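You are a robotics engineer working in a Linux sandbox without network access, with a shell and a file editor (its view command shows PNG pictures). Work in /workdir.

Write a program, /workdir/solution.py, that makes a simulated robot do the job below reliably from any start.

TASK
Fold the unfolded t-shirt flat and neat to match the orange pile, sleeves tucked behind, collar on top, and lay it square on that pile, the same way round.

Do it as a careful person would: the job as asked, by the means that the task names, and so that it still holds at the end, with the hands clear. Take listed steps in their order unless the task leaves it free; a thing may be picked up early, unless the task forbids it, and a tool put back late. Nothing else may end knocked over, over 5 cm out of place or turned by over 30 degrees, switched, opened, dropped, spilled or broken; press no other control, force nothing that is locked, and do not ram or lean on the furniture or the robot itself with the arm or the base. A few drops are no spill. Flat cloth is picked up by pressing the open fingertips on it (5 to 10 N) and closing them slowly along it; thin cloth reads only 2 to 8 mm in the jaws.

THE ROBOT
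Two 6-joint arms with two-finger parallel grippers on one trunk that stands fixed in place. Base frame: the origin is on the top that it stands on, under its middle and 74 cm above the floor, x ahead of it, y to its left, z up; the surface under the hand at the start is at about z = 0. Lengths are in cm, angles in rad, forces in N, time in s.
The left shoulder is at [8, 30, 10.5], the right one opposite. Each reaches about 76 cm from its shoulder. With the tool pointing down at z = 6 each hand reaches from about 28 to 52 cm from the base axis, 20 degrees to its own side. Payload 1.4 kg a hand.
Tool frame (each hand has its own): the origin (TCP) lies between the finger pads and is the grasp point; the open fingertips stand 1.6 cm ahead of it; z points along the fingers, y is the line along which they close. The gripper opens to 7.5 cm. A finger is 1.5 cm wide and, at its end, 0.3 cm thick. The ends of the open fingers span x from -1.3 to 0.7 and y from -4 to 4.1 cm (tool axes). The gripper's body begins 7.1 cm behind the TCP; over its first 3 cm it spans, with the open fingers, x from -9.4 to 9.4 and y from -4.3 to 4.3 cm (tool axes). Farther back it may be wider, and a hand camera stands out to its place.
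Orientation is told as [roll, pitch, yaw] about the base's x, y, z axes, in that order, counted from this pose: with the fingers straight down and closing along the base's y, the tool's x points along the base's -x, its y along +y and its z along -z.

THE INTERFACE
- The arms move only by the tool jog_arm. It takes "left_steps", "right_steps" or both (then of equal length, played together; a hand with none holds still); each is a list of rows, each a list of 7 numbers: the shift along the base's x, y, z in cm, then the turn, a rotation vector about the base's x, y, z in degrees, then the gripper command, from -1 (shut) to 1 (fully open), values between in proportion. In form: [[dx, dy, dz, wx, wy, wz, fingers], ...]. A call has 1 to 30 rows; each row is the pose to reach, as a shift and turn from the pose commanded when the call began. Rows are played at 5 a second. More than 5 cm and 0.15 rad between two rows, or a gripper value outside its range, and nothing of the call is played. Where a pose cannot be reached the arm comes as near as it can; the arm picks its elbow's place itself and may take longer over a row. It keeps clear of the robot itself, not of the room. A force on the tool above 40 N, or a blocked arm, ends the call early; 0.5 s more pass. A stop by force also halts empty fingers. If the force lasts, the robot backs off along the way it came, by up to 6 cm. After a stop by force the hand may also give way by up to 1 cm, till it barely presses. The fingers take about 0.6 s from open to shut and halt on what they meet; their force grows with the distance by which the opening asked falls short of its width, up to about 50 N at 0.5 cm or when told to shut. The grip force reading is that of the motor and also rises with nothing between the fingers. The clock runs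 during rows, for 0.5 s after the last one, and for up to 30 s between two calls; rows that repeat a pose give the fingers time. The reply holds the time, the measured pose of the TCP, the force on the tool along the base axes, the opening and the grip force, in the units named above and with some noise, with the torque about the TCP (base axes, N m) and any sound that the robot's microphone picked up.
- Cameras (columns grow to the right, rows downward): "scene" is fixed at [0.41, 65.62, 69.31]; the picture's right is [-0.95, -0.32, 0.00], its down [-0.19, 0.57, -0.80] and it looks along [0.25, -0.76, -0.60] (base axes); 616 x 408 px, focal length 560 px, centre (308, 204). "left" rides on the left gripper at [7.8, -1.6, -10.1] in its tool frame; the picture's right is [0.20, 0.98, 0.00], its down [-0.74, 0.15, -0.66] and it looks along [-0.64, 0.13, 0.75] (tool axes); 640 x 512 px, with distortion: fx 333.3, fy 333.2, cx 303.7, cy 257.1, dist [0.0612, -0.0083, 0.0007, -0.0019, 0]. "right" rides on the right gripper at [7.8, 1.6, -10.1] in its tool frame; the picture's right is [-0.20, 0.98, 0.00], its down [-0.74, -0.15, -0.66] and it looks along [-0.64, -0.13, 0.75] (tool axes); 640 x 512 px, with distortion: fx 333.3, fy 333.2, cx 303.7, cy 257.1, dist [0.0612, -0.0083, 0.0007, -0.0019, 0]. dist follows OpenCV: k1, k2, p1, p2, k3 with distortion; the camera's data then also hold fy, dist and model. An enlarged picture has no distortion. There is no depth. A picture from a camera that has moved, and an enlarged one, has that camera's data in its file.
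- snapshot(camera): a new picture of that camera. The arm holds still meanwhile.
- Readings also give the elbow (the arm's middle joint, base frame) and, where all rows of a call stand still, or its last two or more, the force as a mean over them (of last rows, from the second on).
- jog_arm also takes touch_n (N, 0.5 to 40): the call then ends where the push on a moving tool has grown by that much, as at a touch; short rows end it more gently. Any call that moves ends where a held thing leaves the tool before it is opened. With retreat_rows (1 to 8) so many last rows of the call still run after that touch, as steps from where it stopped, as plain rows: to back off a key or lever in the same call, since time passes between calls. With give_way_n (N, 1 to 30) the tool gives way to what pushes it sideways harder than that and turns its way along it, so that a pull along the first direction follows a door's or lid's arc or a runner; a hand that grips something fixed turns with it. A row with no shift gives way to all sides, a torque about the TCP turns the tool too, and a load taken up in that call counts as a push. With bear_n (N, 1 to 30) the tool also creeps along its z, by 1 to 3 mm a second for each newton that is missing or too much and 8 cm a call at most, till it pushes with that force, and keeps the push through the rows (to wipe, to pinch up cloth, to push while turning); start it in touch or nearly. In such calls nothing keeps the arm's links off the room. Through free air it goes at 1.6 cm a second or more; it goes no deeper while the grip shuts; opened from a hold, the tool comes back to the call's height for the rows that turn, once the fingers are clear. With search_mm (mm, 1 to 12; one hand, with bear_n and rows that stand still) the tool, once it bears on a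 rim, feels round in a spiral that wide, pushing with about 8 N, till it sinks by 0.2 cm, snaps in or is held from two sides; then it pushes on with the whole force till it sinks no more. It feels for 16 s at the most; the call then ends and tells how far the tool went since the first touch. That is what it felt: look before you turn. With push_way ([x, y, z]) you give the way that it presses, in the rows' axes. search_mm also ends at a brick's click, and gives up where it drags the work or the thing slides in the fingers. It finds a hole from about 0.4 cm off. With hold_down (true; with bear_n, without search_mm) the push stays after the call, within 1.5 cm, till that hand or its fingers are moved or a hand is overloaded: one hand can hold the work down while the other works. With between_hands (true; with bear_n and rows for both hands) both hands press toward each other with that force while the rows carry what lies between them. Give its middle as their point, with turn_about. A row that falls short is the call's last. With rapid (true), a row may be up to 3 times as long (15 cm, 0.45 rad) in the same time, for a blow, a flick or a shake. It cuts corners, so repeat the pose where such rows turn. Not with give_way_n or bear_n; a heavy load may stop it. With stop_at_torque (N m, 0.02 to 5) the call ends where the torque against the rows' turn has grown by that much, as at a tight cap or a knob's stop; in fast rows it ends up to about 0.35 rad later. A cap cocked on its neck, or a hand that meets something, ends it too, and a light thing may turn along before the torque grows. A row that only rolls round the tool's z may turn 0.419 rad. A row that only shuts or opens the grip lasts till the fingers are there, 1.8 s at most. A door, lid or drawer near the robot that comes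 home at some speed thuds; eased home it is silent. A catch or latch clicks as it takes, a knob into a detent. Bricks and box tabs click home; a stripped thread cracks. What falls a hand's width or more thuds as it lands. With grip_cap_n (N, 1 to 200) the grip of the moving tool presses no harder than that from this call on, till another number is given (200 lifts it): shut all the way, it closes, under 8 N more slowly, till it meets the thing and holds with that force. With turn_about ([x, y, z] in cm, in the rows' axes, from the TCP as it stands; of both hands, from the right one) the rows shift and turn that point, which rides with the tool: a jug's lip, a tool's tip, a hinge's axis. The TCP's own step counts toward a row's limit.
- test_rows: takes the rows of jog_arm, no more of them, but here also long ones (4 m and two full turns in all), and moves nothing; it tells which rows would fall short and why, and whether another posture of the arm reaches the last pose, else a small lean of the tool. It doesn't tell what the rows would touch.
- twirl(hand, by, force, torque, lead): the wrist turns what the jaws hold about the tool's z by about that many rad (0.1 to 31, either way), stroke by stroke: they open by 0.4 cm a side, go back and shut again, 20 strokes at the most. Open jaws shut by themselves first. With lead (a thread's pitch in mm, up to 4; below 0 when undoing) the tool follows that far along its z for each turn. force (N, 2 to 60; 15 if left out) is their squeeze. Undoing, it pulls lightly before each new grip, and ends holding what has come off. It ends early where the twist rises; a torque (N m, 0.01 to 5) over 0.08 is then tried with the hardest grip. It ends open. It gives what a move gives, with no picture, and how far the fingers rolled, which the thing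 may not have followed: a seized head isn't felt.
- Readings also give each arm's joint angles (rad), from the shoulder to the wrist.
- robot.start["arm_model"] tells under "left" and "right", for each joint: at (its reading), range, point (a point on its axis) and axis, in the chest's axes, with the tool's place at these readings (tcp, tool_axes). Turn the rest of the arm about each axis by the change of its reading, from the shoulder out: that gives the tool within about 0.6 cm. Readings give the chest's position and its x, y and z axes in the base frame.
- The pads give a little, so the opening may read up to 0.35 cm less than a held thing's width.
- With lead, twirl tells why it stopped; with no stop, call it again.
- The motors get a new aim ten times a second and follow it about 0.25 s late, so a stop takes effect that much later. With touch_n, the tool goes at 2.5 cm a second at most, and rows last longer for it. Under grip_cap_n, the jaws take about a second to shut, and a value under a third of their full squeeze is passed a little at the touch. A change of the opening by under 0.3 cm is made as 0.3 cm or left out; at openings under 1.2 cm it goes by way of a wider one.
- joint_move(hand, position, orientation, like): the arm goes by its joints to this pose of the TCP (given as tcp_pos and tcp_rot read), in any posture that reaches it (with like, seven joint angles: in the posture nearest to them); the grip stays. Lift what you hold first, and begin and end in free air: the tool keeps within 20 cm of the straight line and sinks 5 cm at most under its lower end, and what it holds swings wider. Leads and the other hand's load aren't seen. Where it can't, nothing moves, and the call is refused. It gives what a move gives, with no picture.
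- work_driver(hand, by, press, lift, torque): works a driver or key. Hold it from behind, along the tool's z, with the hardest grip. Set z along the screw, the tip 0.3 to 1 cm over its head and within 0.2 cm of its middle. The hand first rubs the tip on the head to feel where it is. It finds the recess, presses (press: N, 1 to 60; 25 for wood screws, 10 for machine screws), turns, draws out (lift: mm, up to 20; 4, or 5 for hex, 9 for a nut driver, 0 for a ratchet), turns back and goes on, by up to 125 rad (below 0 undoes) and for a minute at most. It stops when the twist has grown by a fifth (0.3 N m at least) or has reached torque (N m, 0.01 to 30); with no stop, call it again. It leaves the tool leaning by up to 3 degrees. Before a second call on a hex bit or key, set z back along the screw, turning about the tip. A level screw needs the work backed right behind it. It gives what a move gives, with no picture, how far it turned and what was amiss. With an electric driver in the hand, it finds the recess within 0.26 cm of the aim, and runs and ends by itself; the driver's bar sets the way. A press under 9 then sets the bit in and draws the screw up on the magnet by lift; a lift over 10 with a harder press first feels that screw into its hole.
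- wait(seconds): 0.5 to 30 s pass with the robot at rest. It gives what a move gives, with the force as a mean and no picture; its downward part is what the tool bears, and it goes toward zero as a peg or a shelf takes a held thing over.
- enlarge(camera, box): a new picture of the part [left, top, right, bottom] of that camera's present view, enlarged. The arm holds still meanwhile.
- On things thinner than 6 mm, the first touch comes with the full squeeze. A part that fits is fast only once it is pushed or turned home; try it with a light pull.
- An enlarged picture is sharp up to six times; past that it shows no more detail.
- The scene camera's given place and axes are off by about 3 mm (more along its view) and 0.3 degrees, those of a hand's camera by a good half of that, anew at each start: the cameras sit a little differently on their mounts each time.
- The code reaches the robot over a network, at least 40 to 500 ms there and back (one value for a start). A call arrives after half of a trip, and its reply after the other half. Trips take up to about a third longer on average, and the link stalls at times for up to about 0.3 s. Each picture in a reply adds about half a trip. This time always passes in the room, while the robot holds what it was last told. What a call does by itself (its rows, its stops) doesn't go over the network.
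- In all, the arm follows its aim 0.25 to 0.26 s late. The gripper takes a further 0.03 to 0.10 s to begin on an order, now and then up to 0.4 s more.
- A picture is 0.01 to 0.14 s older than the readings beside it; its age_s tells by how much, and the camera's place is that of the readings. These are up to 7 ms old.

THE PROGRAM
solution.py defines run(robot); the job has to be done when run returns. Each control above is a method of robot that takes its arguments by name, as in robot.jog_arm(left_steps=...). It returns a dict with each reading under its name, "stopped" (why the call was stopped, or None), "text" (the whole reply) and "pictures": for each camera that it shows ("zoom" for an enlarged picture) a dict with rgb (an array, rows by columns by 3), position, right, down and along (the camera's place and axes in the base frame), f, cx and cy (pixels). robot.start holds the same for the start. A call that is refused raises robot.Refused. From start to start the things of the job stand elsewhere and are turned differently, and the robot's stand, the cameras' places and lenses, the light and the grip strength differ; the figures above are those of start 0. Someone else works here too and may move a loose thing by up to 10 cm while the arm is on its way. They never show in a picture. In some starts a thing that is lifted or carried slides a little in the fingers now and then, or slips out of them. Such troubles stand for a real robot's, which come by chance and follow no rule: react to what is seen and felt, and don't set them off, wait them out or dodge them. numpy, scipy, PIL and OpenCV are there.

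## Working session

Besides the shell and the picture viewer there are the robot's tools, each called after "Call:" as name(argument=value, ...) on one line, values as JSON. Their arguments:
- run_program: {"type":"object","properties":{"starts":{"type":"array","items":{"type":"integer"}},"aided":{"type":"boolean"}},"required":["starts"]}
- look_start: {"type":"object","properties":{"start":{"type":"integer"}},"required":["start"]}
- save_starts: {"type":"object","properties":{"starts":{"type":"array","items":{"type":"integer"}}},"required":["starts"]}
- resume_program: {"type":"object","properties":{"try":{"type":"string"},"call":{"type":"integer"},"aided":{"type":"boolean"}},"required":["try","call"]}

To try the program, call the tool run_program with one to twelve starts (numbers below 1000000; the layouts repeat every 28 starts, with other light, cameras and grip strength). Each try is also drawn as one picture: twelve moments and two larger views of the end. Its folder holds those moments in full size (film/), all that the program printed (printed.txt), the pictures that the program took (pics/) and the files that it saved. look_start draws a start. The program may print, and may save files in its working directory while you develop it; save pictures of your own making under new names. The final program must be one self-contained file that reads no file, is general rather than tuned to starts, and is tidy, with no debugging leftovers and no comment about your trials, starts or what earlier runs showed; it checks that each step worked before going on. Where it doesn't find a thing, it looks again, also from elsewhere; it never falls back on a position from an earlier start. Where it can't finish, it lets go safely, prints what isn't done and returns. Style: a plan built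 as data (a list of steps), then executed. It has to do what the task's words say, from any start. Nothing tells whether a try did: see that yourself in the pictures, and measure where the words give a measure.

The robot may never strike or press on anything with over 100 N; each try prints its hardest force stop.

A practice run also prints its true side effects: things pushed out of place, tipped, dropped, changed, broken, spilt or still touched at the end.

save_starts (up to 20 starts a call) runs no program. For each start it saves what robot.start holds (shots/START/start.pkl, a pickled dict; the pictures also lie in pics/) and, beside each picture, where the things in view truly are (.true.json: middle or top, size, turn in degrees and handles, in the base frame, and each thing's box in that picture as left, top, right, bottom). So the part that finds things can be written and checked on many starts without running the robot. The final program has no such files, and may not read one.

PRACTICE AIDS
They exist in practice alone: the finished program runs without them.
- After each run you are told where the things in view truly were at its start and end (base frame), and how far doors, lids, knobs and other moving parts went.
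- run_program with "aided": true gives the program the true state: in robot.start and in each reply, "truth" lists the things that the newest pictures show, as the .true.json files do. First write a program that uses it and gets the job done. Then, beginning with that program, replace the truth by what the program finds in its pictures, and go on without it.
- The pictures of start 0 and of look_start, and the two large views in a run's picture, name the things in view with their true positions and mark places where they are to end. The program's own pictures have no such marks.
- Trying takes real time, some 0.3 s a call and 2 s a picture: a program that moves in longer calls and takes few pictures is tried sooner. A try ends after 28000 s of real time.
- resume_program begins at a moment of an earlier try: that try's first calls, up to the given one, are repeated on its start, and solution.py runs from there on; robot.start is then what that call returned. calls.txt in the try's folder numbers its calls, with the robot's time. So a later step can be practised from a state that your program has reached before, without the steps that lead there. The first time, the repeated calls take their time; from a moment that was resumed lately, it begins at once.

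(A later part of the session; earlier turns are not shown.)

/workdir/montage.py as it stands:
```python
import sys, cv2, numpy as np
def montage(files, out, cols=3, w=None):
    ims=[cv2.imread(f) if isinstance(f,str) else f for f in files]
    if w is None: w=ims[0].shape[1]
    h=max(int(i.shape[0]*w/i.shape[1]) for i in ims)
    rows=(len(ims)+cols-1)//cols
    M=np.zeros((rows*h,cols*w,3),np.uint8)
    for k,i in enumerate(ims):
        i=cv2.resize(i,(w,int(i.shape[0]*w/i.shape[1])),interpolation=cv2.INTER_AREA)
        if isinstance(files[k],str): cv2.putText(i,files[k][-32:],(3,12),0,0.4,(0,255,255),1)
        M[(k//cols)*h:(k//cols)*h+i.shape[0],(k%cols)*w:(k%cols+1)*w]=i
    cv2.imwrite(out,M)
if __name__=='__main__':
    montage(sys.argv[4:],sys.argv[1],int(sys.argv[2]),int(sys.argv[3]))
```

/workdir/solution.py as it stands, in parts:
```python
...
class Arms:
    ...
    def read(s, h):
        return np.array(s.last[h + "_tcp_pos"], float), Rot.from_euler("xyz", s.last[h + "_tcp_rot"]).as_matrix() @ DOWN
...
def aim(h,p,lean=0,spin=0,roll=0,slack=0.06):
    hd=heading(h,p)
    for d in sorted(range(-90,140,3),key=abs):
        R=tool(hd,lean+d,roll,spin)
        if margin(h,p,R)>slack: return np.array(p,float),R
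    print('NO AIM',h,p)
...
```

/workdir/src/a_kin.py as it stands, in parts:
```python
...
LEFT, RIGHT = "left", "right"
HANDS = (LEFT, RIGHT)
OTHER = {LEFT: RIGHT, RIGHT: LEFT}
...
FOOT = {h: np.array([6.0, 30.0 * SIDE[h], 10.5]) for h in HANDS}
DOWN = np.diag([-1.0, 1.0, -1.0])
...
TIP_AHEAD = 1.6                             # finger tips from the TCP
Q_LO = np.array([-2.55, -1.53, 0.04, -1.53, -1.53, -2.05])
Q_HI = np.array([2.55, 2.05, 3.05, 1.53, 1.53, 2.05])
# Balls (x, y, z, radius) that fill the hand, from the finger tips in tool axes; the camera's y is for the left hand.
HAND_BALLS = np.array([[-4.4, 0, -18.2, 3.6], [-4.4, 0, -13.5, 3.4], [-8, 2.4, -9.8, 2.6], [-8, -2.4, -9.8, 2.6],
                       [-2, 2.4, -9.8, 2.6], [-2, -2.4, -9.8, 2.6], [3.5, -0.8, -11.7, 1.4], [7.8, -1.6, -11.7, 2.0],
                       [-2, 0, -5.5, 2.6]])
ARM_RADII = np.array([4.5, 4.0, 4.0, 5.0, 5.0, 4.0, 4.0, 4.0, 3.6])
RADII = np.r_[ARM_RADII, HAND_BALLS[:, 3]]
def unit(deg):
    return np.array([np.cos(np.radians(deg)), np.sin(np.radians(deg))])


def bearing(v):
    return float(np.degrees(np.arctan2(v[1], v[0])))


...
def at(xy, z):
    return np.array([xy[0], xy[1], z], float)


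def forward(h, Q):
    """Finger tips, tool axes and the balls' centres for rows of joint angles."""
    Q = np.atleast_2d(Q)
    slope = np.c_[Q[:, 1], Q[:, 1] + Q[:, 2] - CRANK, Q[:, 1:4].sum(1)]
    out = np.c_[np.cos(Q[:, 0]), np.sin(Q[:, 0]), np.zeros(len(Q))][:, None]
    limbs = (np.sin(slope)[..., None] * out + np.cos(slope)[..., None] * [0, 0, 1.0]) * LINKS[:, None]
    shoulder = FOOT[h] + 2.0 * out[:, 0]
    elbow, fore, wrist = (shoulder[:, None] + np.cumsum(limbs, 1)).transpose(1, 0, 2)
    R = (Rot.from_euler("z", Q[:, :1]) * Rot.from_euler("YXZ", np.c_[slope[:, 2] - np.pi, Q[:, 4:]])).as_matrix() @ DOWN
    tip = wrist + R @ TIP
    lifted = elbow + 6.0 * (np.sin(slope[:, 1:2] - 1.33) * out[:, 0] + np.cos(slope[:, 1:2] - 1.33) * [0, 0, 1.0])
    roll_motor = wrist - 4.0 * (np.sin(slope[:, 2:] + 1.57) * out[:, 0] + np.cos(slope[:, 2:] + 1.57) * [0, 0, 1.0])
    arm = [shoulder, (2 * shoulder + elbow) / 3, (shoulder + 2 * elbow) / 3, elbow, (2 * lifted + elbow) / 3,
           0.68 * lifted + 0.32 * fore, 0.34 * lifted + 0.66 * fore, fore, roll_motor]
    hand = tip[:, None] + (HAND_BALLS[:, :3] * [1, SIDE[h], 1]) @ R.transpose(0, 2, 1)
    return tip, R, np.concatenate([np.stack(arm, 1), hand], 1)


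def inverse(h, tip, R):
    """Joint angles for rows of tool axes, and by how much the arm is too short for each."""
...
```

```bash
cd /workdir; sed -i 's/\[-8, 2.4, -9.8, 2.6\], \[-8, -2.4, -9.8, 2.6\]/[-7.5, 3, -9.5, 2.6], [-7.5, -3, -9.5, 2.6]/; s/\[-2, 2.4, -9.8, 2.6\], \[-2, -2.4, -9.8, 2.6\]/[-2, 3, -9.2, 2.6], [-2, -3, -9.2, 2.6]/; s/\[3.5, -0.8, -11.7, 1.4\], \[7.8, -1.6, -11.7, 2.0\]/[4, -0.8, -12.2, 1.6], [8.5, -1.7, -12.3, 2.1]/; s/roll_motor = wrist - 4.0/roll_motor = wrist - 5.3/; s/\[-2, 0, -5.5, 2.6\]\]/[-1.2, 0, -4.5, 2.2]]/' src/a_kin.py
cat > src/b_arms.py <<'E'


def axes(close, point=(0.0, 0.0, -1.0)):
    """Tool axes with the fingers along `point`, closing as nearly as may be along the bearing `close`."""
    z = np.asarray(point, float) / np.linalg.norm(point)
    y = at(unit(close), 0)
    y = y - z * (y @ z)
    y /= np.linalg.norm(y)
    return np.c_[np.cross(y, z), y, z]


def turned(R, about, deg):
    return Rot.from_rotvec(np.asarray(about, float) * deg, degrees=True).as_matrix() @ R


class Trouble(Exception):
    """A step did not work."""


class Arms:
    """Plans and plays the moves of both arms, clear of each other and of the room."""

    def __init__(self, robot):
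        self.robot, self.last = robot, robot.start
        self.gap = {h: 7.5 for h in HANDS}
        self.blocks = []                     # (centre, bearing, half sizes, height) of what stands on the table
        self.walls = (70.0, -44.0)           # largest x, smallest y
        self.rng = np.random.default_rng(0)

    def pose(self, h):
        R = Rot.from_euler("xyz", self.last[h + "_tcp_rot"]).as_matrix() @ DOWN
        return np.array(self.last[h + "_tcp_pos"]) + TIP_AHEAD * R[:, 2], R

    def tip(self, h):
        return self.pose(h)[0]

    def joints(self, h):
        return np.clip(inverse(h, *self.pose(h))[0][0], Q_LO, Q_HI)

    def holds(self, h):
        return self.gap[h] == 0 and self.last[h + "_finger_gap"] > 0.11

    def crowding(self, balls, others):
        """By how many cm, summed, each row of balls comes too near the room or the other arm."""
        x, y, low = balls[..., 0], balls[..., 1], balls[..., 2] - RADII
        short = np.maximum(0, 1.2 - low) + np.maximum(0, x + RADII + 1 - self.walls[0])
        short += np.maximum(0, self.walls[1] + RADII + 1 - y) + np.maximum(0, RADII + 7 - np.hypot(x, y))
        for centre, angle, half, height in self.blocks:
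            u = unit(angle)
            outside = np.maximum(0, np.abs((balls[..., :2] - centre) @ np.array([[u[0], -u[1]], [u[1], u[0]]])) - half)
            above = np.maximum(0, balls[..., 2] - height)
            short[:, 1:] += np.maximum(0, RADII + 1.5 - np.sqrt((outside ** 2).sum(-1) + above ** 2))[:, 1:]
        apart = np.linalg.norm(balls[:, 3:, None] - others[..., None, 3:, :], axis=-1) - RADII[3:, None] - RADII[3:]
        return short.sum(1) + 2 * np.maximum(0, 3.0 - apart.min((1, 2)))

    def solve(self, h, tip, want, others, near=None, level=False, stiff=(1.0, 1.0)):
        """Joint angles that bring the finger tips to `tip` with axes like `want`; also their cost and their faults."""
        def cost(R):
            Q, short = inverse(h, tip, R)
            fault = np.maximum(0, short + 0.8) + 20 * np.maximum(0, np.maximum(Q_LO + 0.05 - Q, Q - Q_HI + 0.05)).sum(1)
            fault += self.crowding(forward(h, Q)[2], others)
            total = stiff[0] * (1 - R[:, :, 2] @ want[:, 2]) + stiff[1] * (1 - R[:, :, 1] @ want[:, 1]) + fault
            if level:
                total += 12 * R[:, 2, 1] ** 2
            if near is not None:
                total += 0.25 * ((Q - near) ** 2).sum(1)
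            return total, Q, fault

        best = want if near is None else forward(h, near)[1][0]
        for spread in (0.6, 0.4, 0.2, 0.1, 0.05, 0.02) if near is None else (0.2, 0.1, 0.05, 0.02):
            turns = self.rng.standard_normal((160, 3)) * spread
            turns[0] = 0
            R = Rot.from_rotvec(turns).as_matrix() @ best
            total, Q, fault = cost(R)
            i = int(np.argmin(total))
            best = R[i]
        return np.clip(Q[i], Q_LO + 0.02, Q_HI - 0.02), total[i], fault[i]

    def balls(self, h, q=None):
        return forward(h, self.joints(h) if q is None else q)[2][0]

    def play(self, paths, speed, hold=0, **options):
        """Moves through rows of joint angles, cut into even steps, at `speed` cm/s at most."""
        ways = {h: np.vstack([self.joints(h), Q]) for h, Q in paths.items()}
        n = len(next(iter(ways.values())))
        fine = np.linspace(0, n - 1, 8 * (n - 1) + 1)
        along = lambda Q, t: np.stack([np.interp(t, np.arange(n), q) for q in Q.T], 1)
        need = np.full(len(fine) - 1, 1e-6)
        for h, Q in ways.items():
            tip, R, _ = forward(h, along(Q, fine))
            turn = Rot.from_matrix(R[1:] @ R[:-1].transpose(0, 2, 1)).magnitude()
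            need = np.maximum(need, np.maximum(np.linalg.norm(np.diff(tip, axis=0), axis=1) / (speed / 5), turn / 0.135))
        clock = np.r_[0, np.cumsum(need)]
        times = np.interp(np.linspace(0, clock[-1], int(np.ceil(clock[-1])) + 1)[1:], clock, fine)
        times = np.r_[times, times[-1:].repeat(hold)]
        poses = {h: forward(h, along(Q, times))[:2] for h, Q in ways.items()}
        for part in np.array_split(np.arange(len(times)), int(np.ceil(len(times) / 30))):
            rows = {h: self.rows(h, tip[part], R[part]) for h, (tip, R) in poses.items()}
            self.jog(rows, **options)
            if self.last["stopped"]:
                return False
        return True

    def rows(self, h, tips, R):
        """Rows for jog_arm from where the hand is, each within the allowed step."""
        tip0, R0 = self.pose(h)
        shift, turn, rows = np.zeros(3), Rot.identity(), []
        for tip, R1 in zip(tips, R):
            step = tip - tip0 - TIP_AHEAD * (R1[:, 2] - R0[:, 2]) - shift
            shift = shift + step * min(1, 4.9 / max(np.linalg.norm(step), 1e-9))
            step = (Rot.from_matrix(R1 @ R0.T) * turn.inv()).as_rotvec()
            turn = Rot.from_rotvec(step * min(1, 0.148 / max(np.linalg.norm(step), 1e-9))) * turn
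            rows.append([*shift, *turn.as_rotvec(degrees=True), self.gap[h] / 3.75 - 1])
        return rows

    def jog(self, rows, **options):
        self.last = self.robot.jog_arm(**{h + "_steps": np.array(r, float).tolist() for h, r in rows.items()}, **options)

    def route(self, keys, start=None, stiff=(1.0, 1.0), level=False):
        """Joint angles along straight lines through keys {hand: (tip, axes)}, and the worst fault on the way."""
        q = dict(start or {h: self.joints(h) for h in HANDS})
        was = {h: tuple(a[0] for a in forward(h, q[h])[:2]) for h in keys[0]}
        paths, worst = {h: [] for h in was}, 0.0
        for key in keys:
            spin = {h: Rot.from_matrix(key[h][1] @ was[h][1].T).as_rotvec() for h in was}
            n = int(max(max(np.linalg.norm(key[h][0] - was[h][0]) / 5, np.linalg.norm(spin[h]) / 0.35) for h in was)) + 1
            for t in np.arange(1, n + 1) / n:
                for _ in was:
                    for h, (tip, R) in was.items():
                        want = Rot.from_rotvec(spin[h] * t).as_matrix() @ R
                        q[h], _, fault = self.solve(h, tip + t * (key[h][0] - tip), want,
                                                    self.balls(OTHER[h], q[OTHER[h]]), q[h], level, stiff)
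                worst = max(worst, fault)
                for h in was:
                    paths[h].append(q[h])
            was = key
        return paths, worst

    def carry(self, keys, speed=15.0, hold=0, stiff=(1.0, 1.0), level=False, **options):
        paths, worst = self.route(keys, stiff=stiff, level=level)
        if worst > 2.5:
            raise Trouble("a move would not keep clear")
        return self.play(paths, speed, hold, **options)

    def reach(self, h, goal, speed=23.0, hold=0):
        """Goes by the joints through free air, by way of one more posture where the direct way is not clear."""
        start, others = self.joints(h), self.balls(OTHER[h])
        floor = min(forward(h, [start, goal])[0][:, 2].min() - 0.5, 12.0)
        t = np.linspace(0, 1, 9)[1:, None]
        vias = (start + goal) / 2 + np.r_[np.zeros((1, 6)), self.rng.standard_normal((120, 6)) * [0.4, 0.4, 0.4, 0.4, 0.2, 0.1]]
        costs = []
        for via in np.clip(vias, Q_LO + 0.05, Q_HI - 0.05):
            tips, _, balls = forward(h, np.r_[start + t * (via - start), via + t * (goal - via)])
            fault = (self.crowding(balls, others) + np.maximum(0, floor - tips[:, 2])).sum()
            costs.append(fault + np.linalg.norm(via - start) + np.linalg.norm(goal - via))
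            if fault == 0 and len(costs) == 1:
                break
        via = np.clip(vias[int(np.argmin(costs))], Q_LO + 0.05, Q_HI - 0.05)
        if not self.play({h: [via, goal]}, speed, hold):
            raise Trouble("the arm was stopped on its way")

    def open(self, hands, gap=2.5):
        self.gap.update({h: gap for h in hands})
        self.jog({h: [[0, 0, 0, 0, 0, 0, gap / 3.75 - 1]] for h in hands})

    def grasp_plan(self, h, tip, close, others=None, turn=0.0, lean=None):
        """The best posture for a pinch that closes along `close` and may then turn by `turn` degrees."""
        others = self.balls(OTHER[h]) if others is None else others
        options = []
        for c in (close, close + 180):
            want = axes(c) if lean is None else axes(c, at(lean, -1))
            q, cost, fault = self.solve(h, tip, want, others, level=True, stiff=(0.5, 1.0))
            options.append((cost + max(0, abs(q[5] + np.radians(turn)) - 1.7), fault, q))
        return min(options, key=lambda o: o[0])

    def hover(self, h, q, height=7.0, gap=3.5):
        """Brings the open hand down from above to the posture q."""
        tip, R = (a[0] for a in forward(h, q)[:2])
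        self.gap[h] = gap
        self.reach(h, self.solve(h, tip + [0, 0, height], R, self.balls(OTHER[h]), q)[0])
        self.play({h: [q]}, 12.0)

    def press_and_shut(self, hands, force=6.0):
        steps = [1.0] * 4 + [0.66, 0.33, 0.0]
        self.jog({h: [[0, 0, 0, 0, 0, 0, self.gap[h] * s / 3.75 - 1] for s in steps] for h in hands},
                 bear_n=force, push_way=[0, 0, -1])
        self.gap.update({h: 0 for h in hands})

    def lift(self, hands, by, speed=15.0):
        self.carry([{h: (self.tip(h) + [0, 0, by], self.pose(h)[1]) for h in hands}], speed)

    def pinch(self, h, xy, close, z=0.0, gap=3.5, **plan):
        """Pinches cloth that lies at xy, pressing on it as the fingers shut."""
        _, fault, q = self.grasp_plan(h, at(xy, z + 0.8), close, **plan)
        if fault > 1.5:
            raise Trouble("the place to pinch is out of reach")
        for wider in (0.0, 0.8, 1.6):
            self.hover(h, q, 3.0 if wider else 7.0, gap + wider)
            self.press_and_shut([h])
            if self.holds(h):
                return
        raise Trouble("the pinch caught nothing")

    def let_go(self, hands, up=8.0, gap=2.5):
        self.open(hands, gap)
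        self.lift(hands, up)
E
cat > src/x_dev.py <<'E'

import time, pickle
def log(*a):
    with open('log.txt','a') as f: print(*a,file=f)
_jog=Arms.jog
def jog(self,rows,**o):
    t=time.time();t0=self.last['time'];aim={h:np.array(self.last[h+'_tcp_pos'])+r[-1][:3] for h,r in rows.items()}
    _jog(self,rows,**o)
    for h in rows: log(f"t={self.last['time']} real {time.time()-t:.0f}/{self.last['time']-t0:.1f}",h[0],'tip',self.tip(h).round(1),'err',(self.last[h+'_tcp_pos']-aim[h]).round(1),'q',self.joints(h).round(1),'F',self.last[h+'_force'],'gap',self.last[h+'_finger_gap'],self.last[h+'_grip_force'])
    extra=[l for l in self.last['text'].split('\n') if not l.startswith(('left_','right_','time','chest','left joints','right joints','hardest','stops so'))]
    if extra: log('   >>',extra);print('>>',self.last['time'],str(extra)[:200])
Arms.jog=jog
def truth(a,c='scene'):
    r=a.robot.snapshot(camera=c)
    for t in r.get('truth',[]):
        if t['name']=='orange t-shirt':
            log('   shirt',{k:t[k] for k in ('own_corners','neck','lies_open','top_z')});return t
def resumed(robot):
    a=Arms(robot);a.last=robot.wait(seconds=0.5)
    a.gap={h:(0 if a.last[h+'_finger_gap']<1.2 else a.last[h+'_finger_gap']) for h in HANDS}
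    a.blocks=[(np.array([20.6,-8]),-81,np.array([14,8.3]),7),(np.array([43.3,-24.5]),-90,np.array([14,8.3]),6),(np.array([43.3,88]),-90,np.array([14,8.3]),6)]
    return a
def goto(a,h,tip,close,point=(0,0,-1)):
    a.reach(h,min((a.solve(h,np.array(tip,float),axes(c,point),a.balls(OTHER[h])) for c in (close,close+180)),key=lambda t:t[1])[0])
def park(a): goto(a,RIGHT,[38,-20,24],110,(.6,.2,-.7))
def look(a,box=(290,0,470,170)): a.robot.enlarge(camera='scene',box=list(box))
def side_look(a):
    goto(a,LEFT,[30,62,22],140,(.3,.4,-.8));look(a)
def view_pose(h,c,rx,ry,vmax=230,sign=1):
    CAM={'left':(np.array([7.8,-1.6,-11.7]),np.array([[.202,.979,0],[-.738,.152,-.657],[-.643,.133,.754]])),'right':(np.array([7.8,1.6,-11.7]),np.array([[-.202,.979,0],[-.738,-.152,-.657],[-.643,-.133,.754]]))}
    c=np.array(c,float)
    pts=np.array([[c[0]+a*rx,c[1]+b*ry,0] for a,b in ((1,0),(-1,0),(0,1),(0,-1),(.8,.8),(-.8,.8),(.8,-.8),(-.8,-.8))])
    rng=np.random.default_rng(0)
    mean=np.array([np.radians(bearing(c-FOOT[h][:2])),0,1.3,1.4,-.4*sign,1.5*sign]);sd=np.array([.6,.3,.4,.2,.5,.6])
    for it in range(14):
        Q=np.clip(mean+sd*rng.standard_normal((1000,6)),Q_LO+.08,Q_HI-.08)
        Q[:,1]=np.maximum(Q[:,1],-.35)
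        p,R,_=forward(h,Q);C=p+R@CAM[h][0];d=(pts[None]-C[:,None])@R@CAM[h][1].T
        zz=np.maximum(d[...,2],1);u=d[...,0]/zz*333+304;v=d[...,1]/zz*333+257
        out=np.maximum(0,np.maximum(np.maximum(15-u,u-625),np.maximum(15-v,v-vmax))).sum(1)
        f=out*.1+np.hypot(*(C[:,:2]-c[:2]).T)/np.maximum(C[:,2],1)*50+.1*C[:,2]+np.maximum(0,22-p[:,2])*5+np.maximum(0,20-np.hypot(*(p-FOOT[h])[:,:2].T))*5
        best=Q[np.argsort(f)[:60]];mean=best.mean(0);sd=best.std(0)*1.2+1e-3
    return best[0]
def overhead(a,c,r=20):
    a.gap[LEFT]=7.5;a.reach(LEFT,view_pose(LEFT,c,r,r,220),hold=2);truth(a,LEFT)
L_,R_=HANDS
A=lambda *v:np.array(v,float)
E
cat > mk.sh <<'E'
#!/bin/bash
# usage: mk.sh < experiment.py
cd /workdir; cat src/a_kin.py src/b_arms.py src/x_dev.py - > solution.py
E
chmod +x mk.sh
cat > dev/fake.py <<'E'
# kinematic stand-in for dry runs:  python3 dev/fake.py [lx ly lz rx ry rz]
import sys,numpy as np,os
sys.path.insert(0,'/workdir');os.chdir('/tmp');open('log.txt','w').close()
import solution as S
from solution import *
class Fake:
    class Refused(Exception):pass
    def __init__(s):
        s.t=0;s.p={LEFT:[np.array([30,62,22.]),axes(140,(.3,.4,-.8))],RIGHT:[np.array([38,-20,25.]),axes(110,(.6,.2,-.7))]};s.g={h:7.5 for h in HANDS};s.start=s.r()
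    def r(s):
        d={'time':round(s.t,1),'stopped':None,'text':'time'}
        for h,(p,R) in s.p.items(): d.update({h+'_tcp_pos':p.copy(),h+'_tcp_rot':Rot.from_matrix(R@DOWN).as_euler('xyz'),h+'_finger_gap':max(.3,s.g[h]),h+'_force':0,h+'_grip_force':0})
        return d
    def jog_arm(s,**k):
        for h in HANDS:
            if h+'_steps' in k:
                r=np.array(k[h+'_steps'][-1]);n=len(k[h+'_steps']);s.p[h]=[s.p[h][0]+r[:3],Rot.from_rotvec(r[3:6],degrees=True).as_matrix()@s.p[h][1]];s.g[h]=(r[6]+1)*3.75
        s.t+=n*.2+.5
        return s.r()
    def wait(s,**k):return s.r()
    snapshot=enlarge=wait
import time;t=time.time()
try: run(Fake())
finally: print(open('log.txt').read(),time.time()-t)
E
./mk.sh <<'E'
def run(robot):
    a=resumed(robot)
    a.pinch(L_,[56.2,4.2],20,turn=70)
    a.pinch(R_,[43,2.5],-30,turn=60)
    RL,RR=a.pose(L_)[1],a.pose(R_)[1]
    def two(c,z,ang,half=7.2):
        k=ang/90
        return {L_:(at(A(*c)+half*unit(ang),z),turned(RL,(0,0,1),70*k)),R_:(at(A(*c)-half*unit(ang),z),turned(RR,(0,0,1),60*k))}
    a.carry([two((50,6),14,10),two((50,14),30,30),two((54,16),42,90),two((58,16),42,90)],hold=2,stiff=(.5,.5))
    truth(a)
    a.carry([two((52,16),34,90),two((38,16),22,90)],speed=12,stiff=(.5,.5))
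    truth(a)
    a.carry([two((46,16),18,90),two((54,16),10,90),two((59,16),2,90)],speed=12,hold=1,stiff=(.5,.5))
    a.let_go(HANDS)
    park(a);side_look(a);truth(a)
E
python3 dev/fake.py
```

```text
t=3.9 real 0/3.9 l tip [56.2  4.2  7.8] err [0. 0. 0.] q [-0.4  1.   0.6  1.1 -0.3 -0.7] F 0 gap 3.5 0
t=5.0 real 0/1.1 l tip [56.2  4.2  0.8] err [0. 0. 0.] q [-0.4  1.1  0.6  1.1 -0.3 -0.7] F 0 gap 3.5 0
t=6.9 real 0/1.9 l tip [56.2  4.2  0.8] err [0. 0. 0.] q [-0.4  1.1  0.6  1.1 -0.3 -0.7] F 0 gap 0.3 0
t=8.8 real 0/1.9 r tip [43.   2.5  7.8] err [0. 0. 0.] q [0.7 0.4 1.6 0.5 0.1 0.2] F 0 gap 3.5 0
t=9.9 real 0/1.1 r tip [43.   2.5  0.8] err [0. 0. 0.] q [0.7 0.5 1.7 0.4 0.1 0.2] F 0 gap 3.5 0
t=11.8 real 0/1.9 r tip [43.   2.5  0.8] err [0. 0. 0.] q [0.7 0.5 1.7 0.4 0.1 0.2] F 0 gap 0.3 0
t=16.5 real 0/4.7 l tip [58.  23.2 42. ] err [0. 0. 0.] q [-0.2  0.4  0.6  0.9  0.1  0.1] F 0 gap 0.3 0
t=16.5 real 0/4.7 r tip [58.   8.8 42. ] err [0. 0. 0.] q [ 0.4  0.8  0.6 -0.1  0.9  0.2] F 0 gap 0.3 0
t=19.6 real 0/3.1 l tip [38.  23.2 22. ] err [0. 0. 0.] q [-0.2  0.1  1.2  1.4  0.1  0.2] F 0 gap 0.3 0
t=19.6 real 0/3.1 r tip [38.   8.8 22. ] err [0. 0. 0.] q [0.7 0.6 0.7 1.3 0.7 1. ] F 0 gap 0.3 0
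t=22.9 real 0/3.3 l tip [59.  23.2  2. ] err [0. 0. 0.] q [-0.1  0.8  1.1  0.8  0.1  0.2] F 0 gap 0.3 0
t=22.9 real 0/3.3 r tip [59.   8.8  2. ] err [0. 0. 0.] q [0.5 1.2 0.6 0.7 0.6 1.2] F 0 gap 0.3 0
t=23.6 real 0/0.7 l tip [59.  23.2  2. ] err [0. 0. 0.] q [-0.1  0.8  1.1  0.8  0.1  0.2] F 0 gap 2.5 0
t=23.6 real 0/0.7 r tip [59.   8.8  2. ] err [0. 0. 0.] q [0.5 1.2 0.6 0.7 0.6 1.2] F 0 gap 2.5 0
t=24.7 real 0/1.1 l tip [59.  23.2 10. ] err [0. 0. 0.] q [-0.1  0.7  1.   0.9  0.1  0.2] F 0 gap 2.5 0
t=24.7 real 0/1.1 r tip [59.   8.8 10. ] err [0. 0. 0.] q [0.5 1.  0.6 0.7 0.7 1.2] F 0 gap 2.5 0
t=27.6 real 0/2.9 r tip [ 38. -20.  24.] err [0. 0. 0.] q [ 0.3 -0.2  1.6  1.   0.   0. ] F 0 gap 2.5 0
t=30.5 real 0/2.9 l tip [30. 62. 22.] err [0. 0. 0.] q [ 0.9  0.2  1.2  1.2  0.  -0. ] F 0 gap 2.5 0
 2.5116209983825684
```

Call:
resume_program(try="runs/025_start27", call=131, aided=true)

```text
start 27: the program crashed; ended at 239 s after 13 calls; force stops 0; side effects: class tee is still touched; picture: runs/030_start27/film.png
truly, at the start (base frame, cm): orange t-shirt middle [20.2, -8.1, 3.9], its own corners (two of the hem, then the upper outer ends) [[21.4, -2.8, 0.5], [22.0, -9.3, 0.6], [23.6, -16.1, 0.5], [15.0, -2.1, 0.5]], the middle of its top edge [21.6, -13.5, 4.5], 17% lying open; red napkin middle [43.3, -31.1, 2.0], its own corners [[35.5, -36.4, 2.3], [51.3, -37.0, 0.7], [51.2, -24.7, 0.5], [35.8, -24.8, 1.0]], 24% lying open; napkin tub middle [43.3, -24.5, 3.0], turned -90.0 degrees; green napkin middle [43.4, -17.8, 2.0], its own corners [[36.3, -26.6, 0.6], [50.9, -25.8, 0.6], [51.2, -12.2, 0.7], [35.4, -12.8, 0.5]], 27% lying open; laundry tub middle [20.6, -8.0, 3.5], turned -81.0 degrees
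truly, at the end (base frame, cm): orange t-shirt middle [50.3, 21.1, 0.9], its own corners (two of the hem, then the upper outer ends) [[40.3, 42.9, 0.2], [52.4, 38.4, 0.2], [51.8, 8.6, 1.2], [45.8, 14.4, 0.7]], the middle of its top edge [51.2, 1.7, 0.2], 52% lying open; green napkin middle [43.4, -17.8, 2.0], its own corners [[36.3, -26.6, 0.6], [50.9, -25.8, 0.6], [51.2, -12.2, 0.7], [35.4, -12.8, 0.5]], 27% lying open; laundry tub middle [20.6, -8.0, 3.5], turned -81.0 degrees; napkin tub middle [43.3, -24.5, 3.0], turned -90.0 degrees; red napkin middle [43.3, -31.1, 2.0], its own corners [[35.5, -36.4, 2.3], [51.3, -37.0, 0.7], [51.2, -24.7, 0.5], [35.8, -24.8, 1.0]], 24% lying open
Traceback (most recent call last):
  File "solution.py", line 335, in run
    a.pinch(R_,[43,2.5],-30,turn=60)
    ~~~~~~~^^^^^^^^^^^^^^^^^^^^^^^^^
  File "solution.py", line 280, in pinch
    raise Trouble("the pinch caught nothing")
<run_path>.Trouble: the pinch caught nothing
```

```bash
cd /workdir; R=$(ls -d runs/* | tail -1); cut -c1-170 $R/log.txt; tail -2 $R/calls.txt; python3 montage.py /tmp/m.png 3 620 $R/pics/*.png
```

```text
t=215.8 real 2/4.0 l tip [56.1  4.2  8.1] err [-0.1  0.   0.3] q [-0.4  1.   0.6  1.2 -0.3 -0.7] F [-1.1, 0.8, 1.7] gap 3.49 0.2
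t=217.2 real 2/1.4 l tip [56.4  4.1  0.7] err [ 0.2 -0.1 -0.2] q [-0.4  1.1  0.6  1.1 -0.3 -0.7] F [-0.5, 0.3, 0.7] gap 3.49 0.0
t=224.7 real 26/7.5 l tip [56.6  3.7 -0.2] err [ 0.2 -0.4 -0.8] q [-0.4  1.1  0.7  1.  -0.3 -0.7] F [-0.2, 0.3, 9.4] gap 0.32 14.6
t=226.7 real 7/2.0 r tip [43.   2.5  7.8] err [-0.  0.  0.] q [0.7 0.4 1.5 0.6 0.1 0.2] F [-4.7, -4.2, -1.6] gap 3.53 0.1
t=227.9 real 4/1.2 r tip [43.   2.5  1.1] err [ 0.  -0.   0.3] q [0.7 0.5 1.6 0.5 0.1 0.2] F [1.7, 1.9, 7.5] gap 3.53 0.1
t=230.0 real 7/2.1 r tip [42.9  2.8  1. ] err [-0.1  0.3 -0.1] q [0.7 0.5 1.6 0.5 0.1 0.2] F [-4.1, -2.0, 5.8] gap 0.0 39.0
t=231.3 real 4/1.3 r tip [43.   2.2  3.2] err [ 0.  -0.2 -0.6] q [0.7 0.5 1.6 0.5 0.1 0.2] F [0.2, 1.1, -1.1] gap 4.25 0.1
t=232.1 real 2/0.8 r tip [43.   2.4  1.1] err [ 0.  -0.1  0.3] q [0.7 0.5 1.6 0.5 0.1 0.2] F [-5.3, -3.2, 2.9] gap 4.25 0.1
t=234.6 real 8/2.5 r tip [42.8  2.6  1. ] err [-0.2  0.2 -0.1] q [0.7 0.5 1.6 0.5 0.1 0.2] F [0.1, 0.7, 7.4] gap 0.0 38.7
t=235.9 real 4/1.3 r tip [43.2  2.3  3.3] err [ 0.2 -0.2 -0.5] q [0.7 0.5 1.6 0.5 0.1 0.2] F [1.3, 2.5, -0.2] gap 5.11 0.1
t=236.9 real 3/1.0 r tip [43.1  2.4  1.1] err [ 0.1 -0.1  0.3] q [0.7 0.5 1.6 0.5 0.1 0.2] F [0.2, -0.3, 4.7] gap 5.11 0.1
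t=239.4 real 9/2.5 r tip [42.8  2.7  1. ] err [-0.3  0.3 -0.1] q [0.7 0.5 1.6 0.5 0.1 0.2] F [-1.8, -1.2, 7.1] gap 0.0 35.4
143 236.9 s jog_arm
144 239.4 s jog_arm
```

View /tmp/m.png

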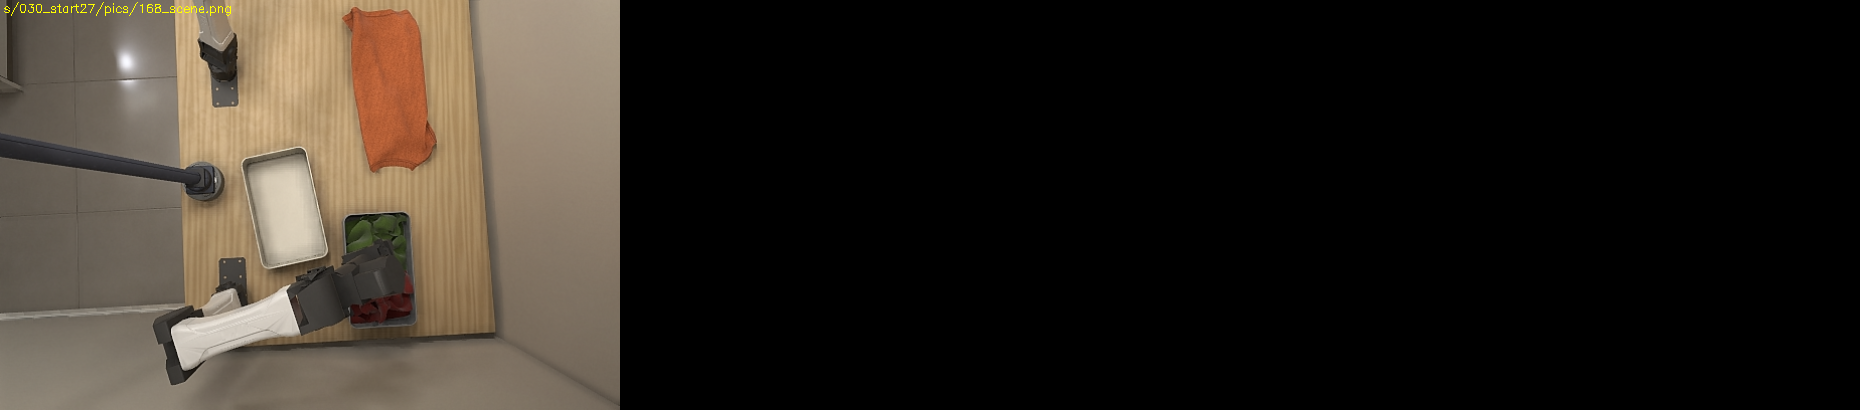

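```bash
cd /workdir; ./mk.sh <<'E'
def run(robot):
    a=resumed(robot)
    a.open([R_],3.5);truth(a,R_);truth(a,L_);look(a,(340,120,460,210))
    a.lift([R_],4);truth(a,R_)
E
```

```text
(no output)
```

Call:
resume_program(try="runs/030_start27", call=144, aided=true)

```text
start 27: the program ran to its end; ended at 243 s after 7 calls; force stops 0; side effects: class tee is still touched; picture: runs/031_start27/film.png
truly, at the start (base frame, cm): orange t-shirt middle [20.2, -8.1, 3.9], its own corners (two of the hem, then the upper outer ends) [[21.4, -2.8, 0.5], [22.0, -9.3, 0.6], [23.6, -16.1, 0.5], [15.0, -2.1, 0.5]], the middle of its top edge [21.6, -13.5, 4.5], 17% lying open; red napkin middle [43.3, -31.1, 2.0], its own corners [[35.5, -36.4, 2.3], [51.3, -37.0, 0.7], [51.2, -24.7, 0.5], [35.8, -24.8, 1.0]], 24% lying open; napkin tub middle [43.3, -24.5, 3.0], turned -90.0 degrees; green napkin middle [43.4, -17.8, 2.0], its own corners [[36.3, -26.6, 0.6], [50.9, -25.8, 0.6], [51.2, -12.2, 0.7], [35.4, -12.8, 0.5]], 27% lying open; laundry tub middle [20.6, -8.0, 3.5], turned -81.0 degrees
truly, at the end (base frame, cm): orange t-shirt middle [50.3, 21.1, 0.9], its own corners (two of the hem, then the upper outer ends) [[40.3, 42.9, 0.2], [52.4, 38.4, 0.2], [51.8, 8.6, 1.2], [45.8, 14.4, 0.7]], the middle of its top edge [51.3, 1.7, 0.2], 52% lying open; green napkin middle [43.4, -17.8, 2.0], its own corners [[36.3, -26.6, 0.6], [50.9, -25.8, 0.6], [51.2, -12.2, 0.7], [35.4, -12.8, 0.5]], 27% lying open; laundry tub middle [20.6, -8.0, 3.5], turned -81.0 degrees; napkin tub middle [43.3, -24.5, 3.0], turned -90.0 degrees; red napkin middle [43.3, -31.1, 2.0], its own corners [[35.5, -36.4, 2.3], [51.3, -37.0, 0.7], [51.2, -24.7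, 0.5], [35.8, -24.8, 1.0]], 24% lying open
```

```bash
cd /workdir; R=$(ls -d runs/* | tail -1); python3 montage.py /tmp/m.png 3 620 $R/pics/*.png
```

```text
(no output)
```

View /tmp/m.png

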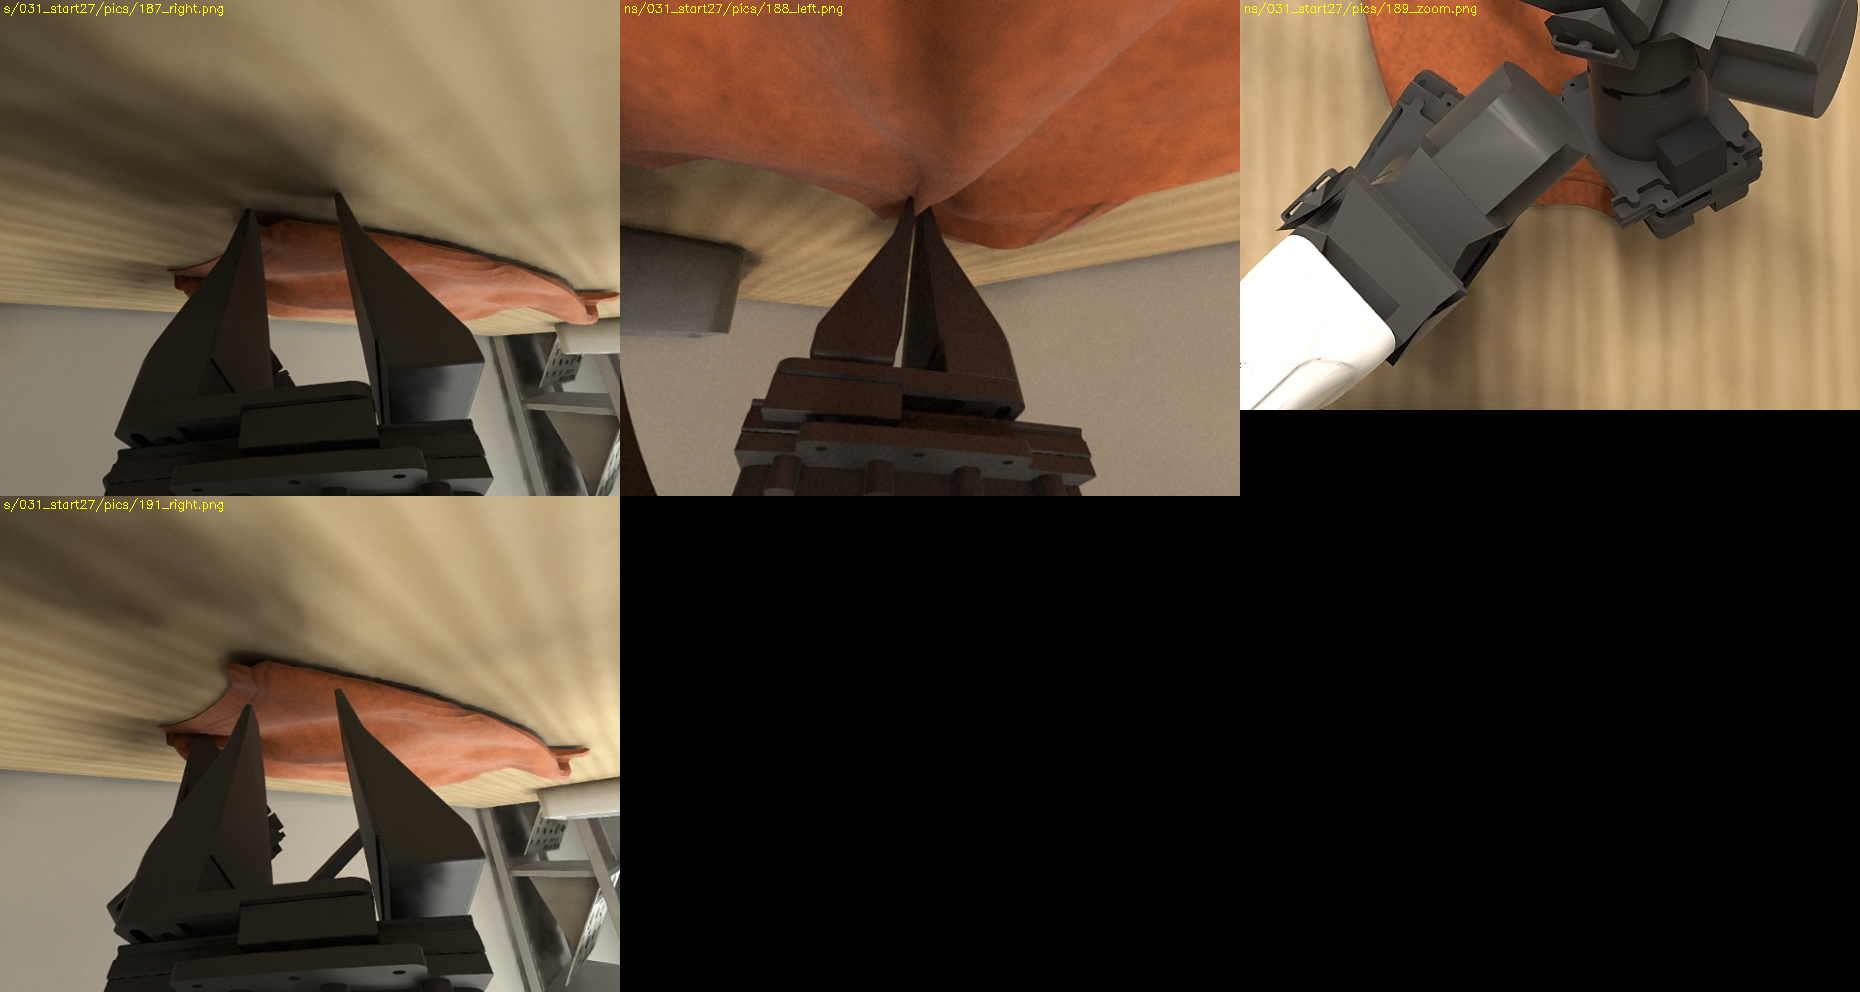

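```bash
cd /workdir; ./mk.sh <<'E'
def run(robot):
    a=resumed(robot)
    a.pinch(R_,[45,4.2],-30,turn=60,gap=3)
    RL,RR=a.pose(L_)[1],a.pose(R_)[1]
    def two(c,z,ang,half=6.6):
        k=ang/90
        return {L_:(at(A(*c)+half*unit(ang),z),turned(RL,(0,0,1),70*k)),R_:(at(A(*c)-half*unit(ang),z),turned(RR,(0,0,1),60*k))}
    a.carry([two((50,6),14,10),two((50,14),30,30),two((54,16),42,90),two((58,16),42,90)],hold=2,stiff=(.5,.5))
    truth(a)
    a.carry([two((52,16),34,90),two((38,16),22,90)],speed=12,stiff=(.5,.5))
    truth(a)
    a.carry([two((46,16),18,90),two((54,16),10,90),two((59,16),2,90)],speed=12,hold=1,stiff=(.5,.5))
    a.let_go(HANDS)
    park(a);side_look(a);truth(a)
E
```

```text
(no output)
```

Call:
resume_program(try="runs/030_start27", call=144, aided=true)

```text
start 27: the program ran to its end; ended at 268 s after 15 calls; force stops 0; side effects: none; picture: runs/032_start27/film.png
truly, at the start (base frame, cm): orange t-shirt middle [20.2, -8.1, 3.9], its own corners (two of the hem, then the upper outer ends) [[21.4, -2.8, 0.5], [22.0, -9.3, 0.6], [23.6, -16.1, 0.5], [15.0, -2.1, 0.5]], the middle of its top edge [21.6, -13.5, 4.5], 17% lying open; red napkin middle [43.3, -31.1, 2.0], its own corners [[35.5, -36.4, 2.3], [51.3, -37.0, 0.7], [51.2, -24.7, 0.5], [35.8, -24.8, 1.0]], 24% lying open; napkin tub middle [43.3, -24.5, 3.0], turned -90.0 degrees; green napkin middle [43.4, -17.8, 2.0], its own corners [[36.3, -26.6, 0.6], [50.9, -25.8, 0.6], [51.2, -12.2, 0.7], [35.4, -12.8, 0.5]], 27% lying open; laundry tub middle [20.6, -8.0, 3.5], turned -81.0 degrees
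truly, at the end (base frame, cm): orange t-shirt middle [47.5, 16.5, 1.7], its own corners (two of the hem, then the upper outer ends) [[54.1, 11.4, 0.2], [53.2, 27.1, 1.3], [46.0, 22.6, 1.6], [43.1, 10.4, 0.7]], the middle of its top edge [60.2, 15.6, 0.2], 28% lying open; green napkin middle [43.4, -17.8, 2.0], its own corners [[36.3, -26.6, 0.6], [50.9, -25.8, 0.6], [51.2, -12.2, 0.7], [35.4, -12.8, 0.5]], 27% lying open; napkin tub middle [43.3, -24.5, 3.0], turned -90.0 degrees; red napkin middle [43.3, -31.1, 2.0], its own corners [[35.5, -36.4, 2.3], [51.3, -37.0, 0.7], [51.2, -24.7, 0.5], [35.8, -24.8, 1.0]], 24% lying open; laundry tub middle [20.6, -8.0, 3.5], turned -81.0 degrees
```

```bash
cd /workdir; R=$(ls -d runs/* | tail -1); cut -c1-170 $R/log.txt; tail -1 $R/calls.txt; python3 montage.py /tmp/m.png 3 620 $R/pics/*.png
```

```text
t=241.8 real 5/1.3 r tip [45.2  3.9  7.3] err [ 0.2 -0.3 -0.5] q [0.7 0.4 1.8 0.2 0.1 0.2] F [0.5, 0.9, -0.5] gap 2.99 0.1
t=243.0 real 5/1.2 r tip [45.6  4.6  1.6] err [0.5 0.3 0.8] q [0.7 0.5 1.8 0.  0.1 0.2] F [-1.7, -1.9, 6.1] gap 2.99 0.1
t=246.3 real 16/3.3 r tip [46.4  5.   1.7] err [0.8 0.4 0. ] q [ 0.7  0.5  1.8 -0.   0.1  0.2] F [-3.1, -1.8, 7.2] gap 0.29 50.1
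t=251.9 real 22/5.6 l tip [57.5 21.9 40.6] err [-0.5 -0.6 -1.3] q [-0.2  0.4  0.6  0.9  0.1  0.1] F [-1.4, -3.8, -2.7] gap 0.32 14.7
t=251.9 real 22/5.6 r tip [56.1  9.1 40.5] err [-1.9 -0.4 -1.4] q [ 0.4  0.7  0.8 -0.2  0.9  0.2] F [-5.6, 0.6, -1.5] gap 0.25 49.7
   shirt {'own_corners': [[51.9, 8.9, 0.6], [56.1, 23.7, 2.0], [60.9, 26.2, 26.2], [60.5, 12.0, 23.1]], 'neck': [57.8, 15.3, 39.9], 'lies_open': 0.12, 'top_z': 44.4}
t=255.4 real 33/3.5 l tip [38.8 22.4 22.4] err [ 0.8 -0.2  0.4] q [-0.3  0.1  1.2  1.4  0.1  0.3] F [6.0, -6.9, 3.5] gap 0.32 15.1
t=255.4 real 33/3.5 r tip [38.6  9.7 22.6] err [0.6 0.3 0.5] q [0.6 0.5 1.1 0.9 0.9 0.9] F [6.2, 8.5, 3.6] gap 0.25 49.9
   shirt {'own_corners': [[54.2, 11.1, 1.3], [53.2, 26.0, 1.6], [41.2, 25.1, 5.5], [41.4, 11.2, 4.1]], 'neck': [39.3, 15.0, 21.1], 'lies_open': 0.25, 'top_z': 23.9}
t=259.4 real 46/4.0 l tip [58.7 22.4  2.2] err [-0.3 -0.2  0.2] q [-0.2  0.7  1.2  0.7  0.1  0.2] F [-4.8, -3.2, -0.4] gap 0.32 15.0
t=259.4 real 46/4.0 r tip [58.6 10.1  2.2] err [-0.4  0.7  0.2] q [0.5 1.1 0.6 0.6 0.7 1.2] F [6.9, 7.8, 2.0] gap 0.25 50.2
t=260.3 real 4/0.9 l tip [58.6 23.6  2.1] err [-0.1  1.2 -0. ] q [-0.2  0.8  1.2  0.7  0.2  0.2] F [-3.7, -0.1, -1.4] gap 2.56 0.0
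t=260.3 real 4/0.9 r tip [59.3  9.6  2.5] err [ 0.6 -0.5  0.2] q [0.5 1.2 0.6 0.7 0.6 1.2] F [2.5, 2.4, 4.9] gap 2.52 0.0
t=262.0 real 5/1.7 l tip [58.5 23.9  9.8] err [-0.1  0.2 -0.3] q [-0.2  0.7  1.1  0.9  0.2  0.1] F [-0.4, 0.9, -1.1] gap 2.56 0.1
t=262.0 real 5/1.7 r tip [59.1  8.8  9.2] err [-0.2 -0.8 -1.2] q [0.5 1.  0.6 0.7 0.6 1.2] F [2.1, 1.0, 0.8] gap 2.56 0.1
t=265.0 real 2/3.0 r tip [ 38.  -20.1  24. ] err [ 0.  -0.1 -0. ] q [ 0.3 -0.2  1.6  1.   0.   0. ] F [1.6, 2.2, 3.7] gap 2.56 0.0
t=268.0 real 2/3.0 l tip [30.  62.1 22.2] err [0.  0.1 0.2] q [ 0.9  0.2  1.2  1.2  0.  -0. ] F [-0.4, 0.4, -3.0] gap 2.56 0.1
   shirt {'own_corners': [[54.1, 11.4, 0.2], [53.2, 27.1, 1.3], [46.0, 22.6, 1.6], [43.1, 10.4, 0.7]], 'neck': [60.2, 15.6, 0.2], 'lies_open': 0.28, 'top_z': 4.9}
159 268.2 s snapshot
```

View /tmp/m.png

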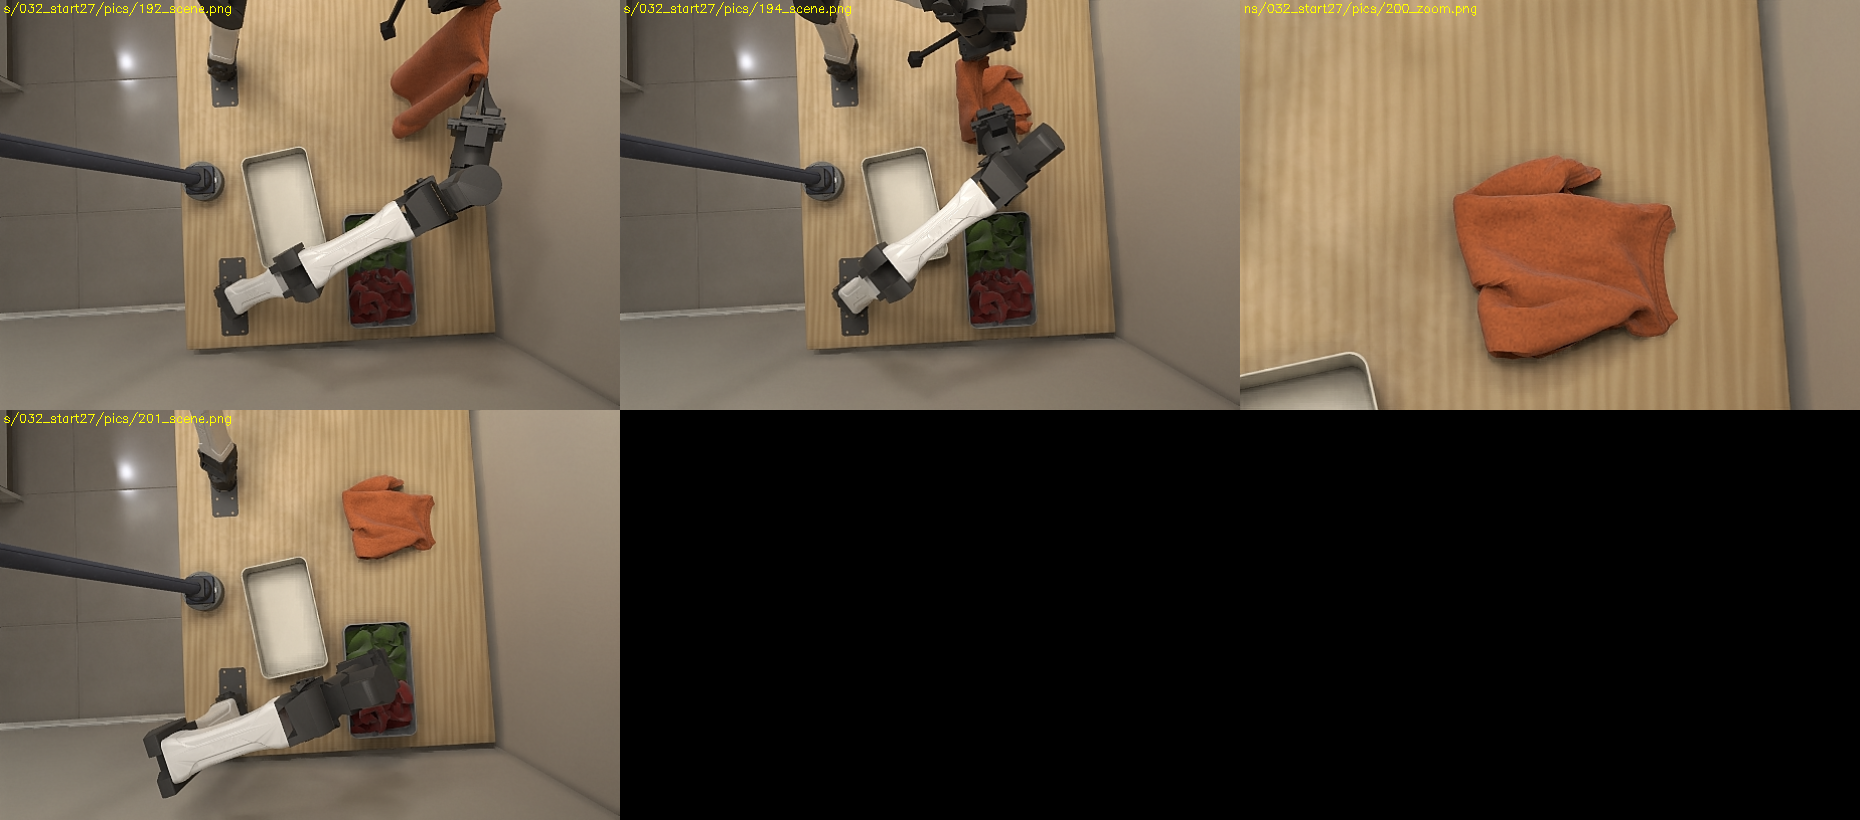

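```bash
cd /workdir
./mk.sh <<'E'
def run(robot):
    a=resumed(robot)
    a.pinch(L_,[39.5,22.5],50,gap=4.5,z=.5)
    R=a.pose(L_)[1];truth(a,L_)
    a.carry([{L_:(A(40,27,3),R)},{L_:(A(42,38,3),R)},{L_:(A(40,48,3),R)},{L_:(A(36,55,6),R)}],speed=10)
    truth(a,L_)
    a.carry([{L_:(A(30,60,10),R)},{L_:(A(22,66,10),R)}],speed=8)
    truth(a,L_)
    a.carry([{L_:(A(14,72,9),R)},{L_:(A(8.3,77,6),R)}],speed=8)
    truth(a,L_)
    a.let_go([L_])
    overhead(a,[20,68],18)
E
```

```text
(no output)
```

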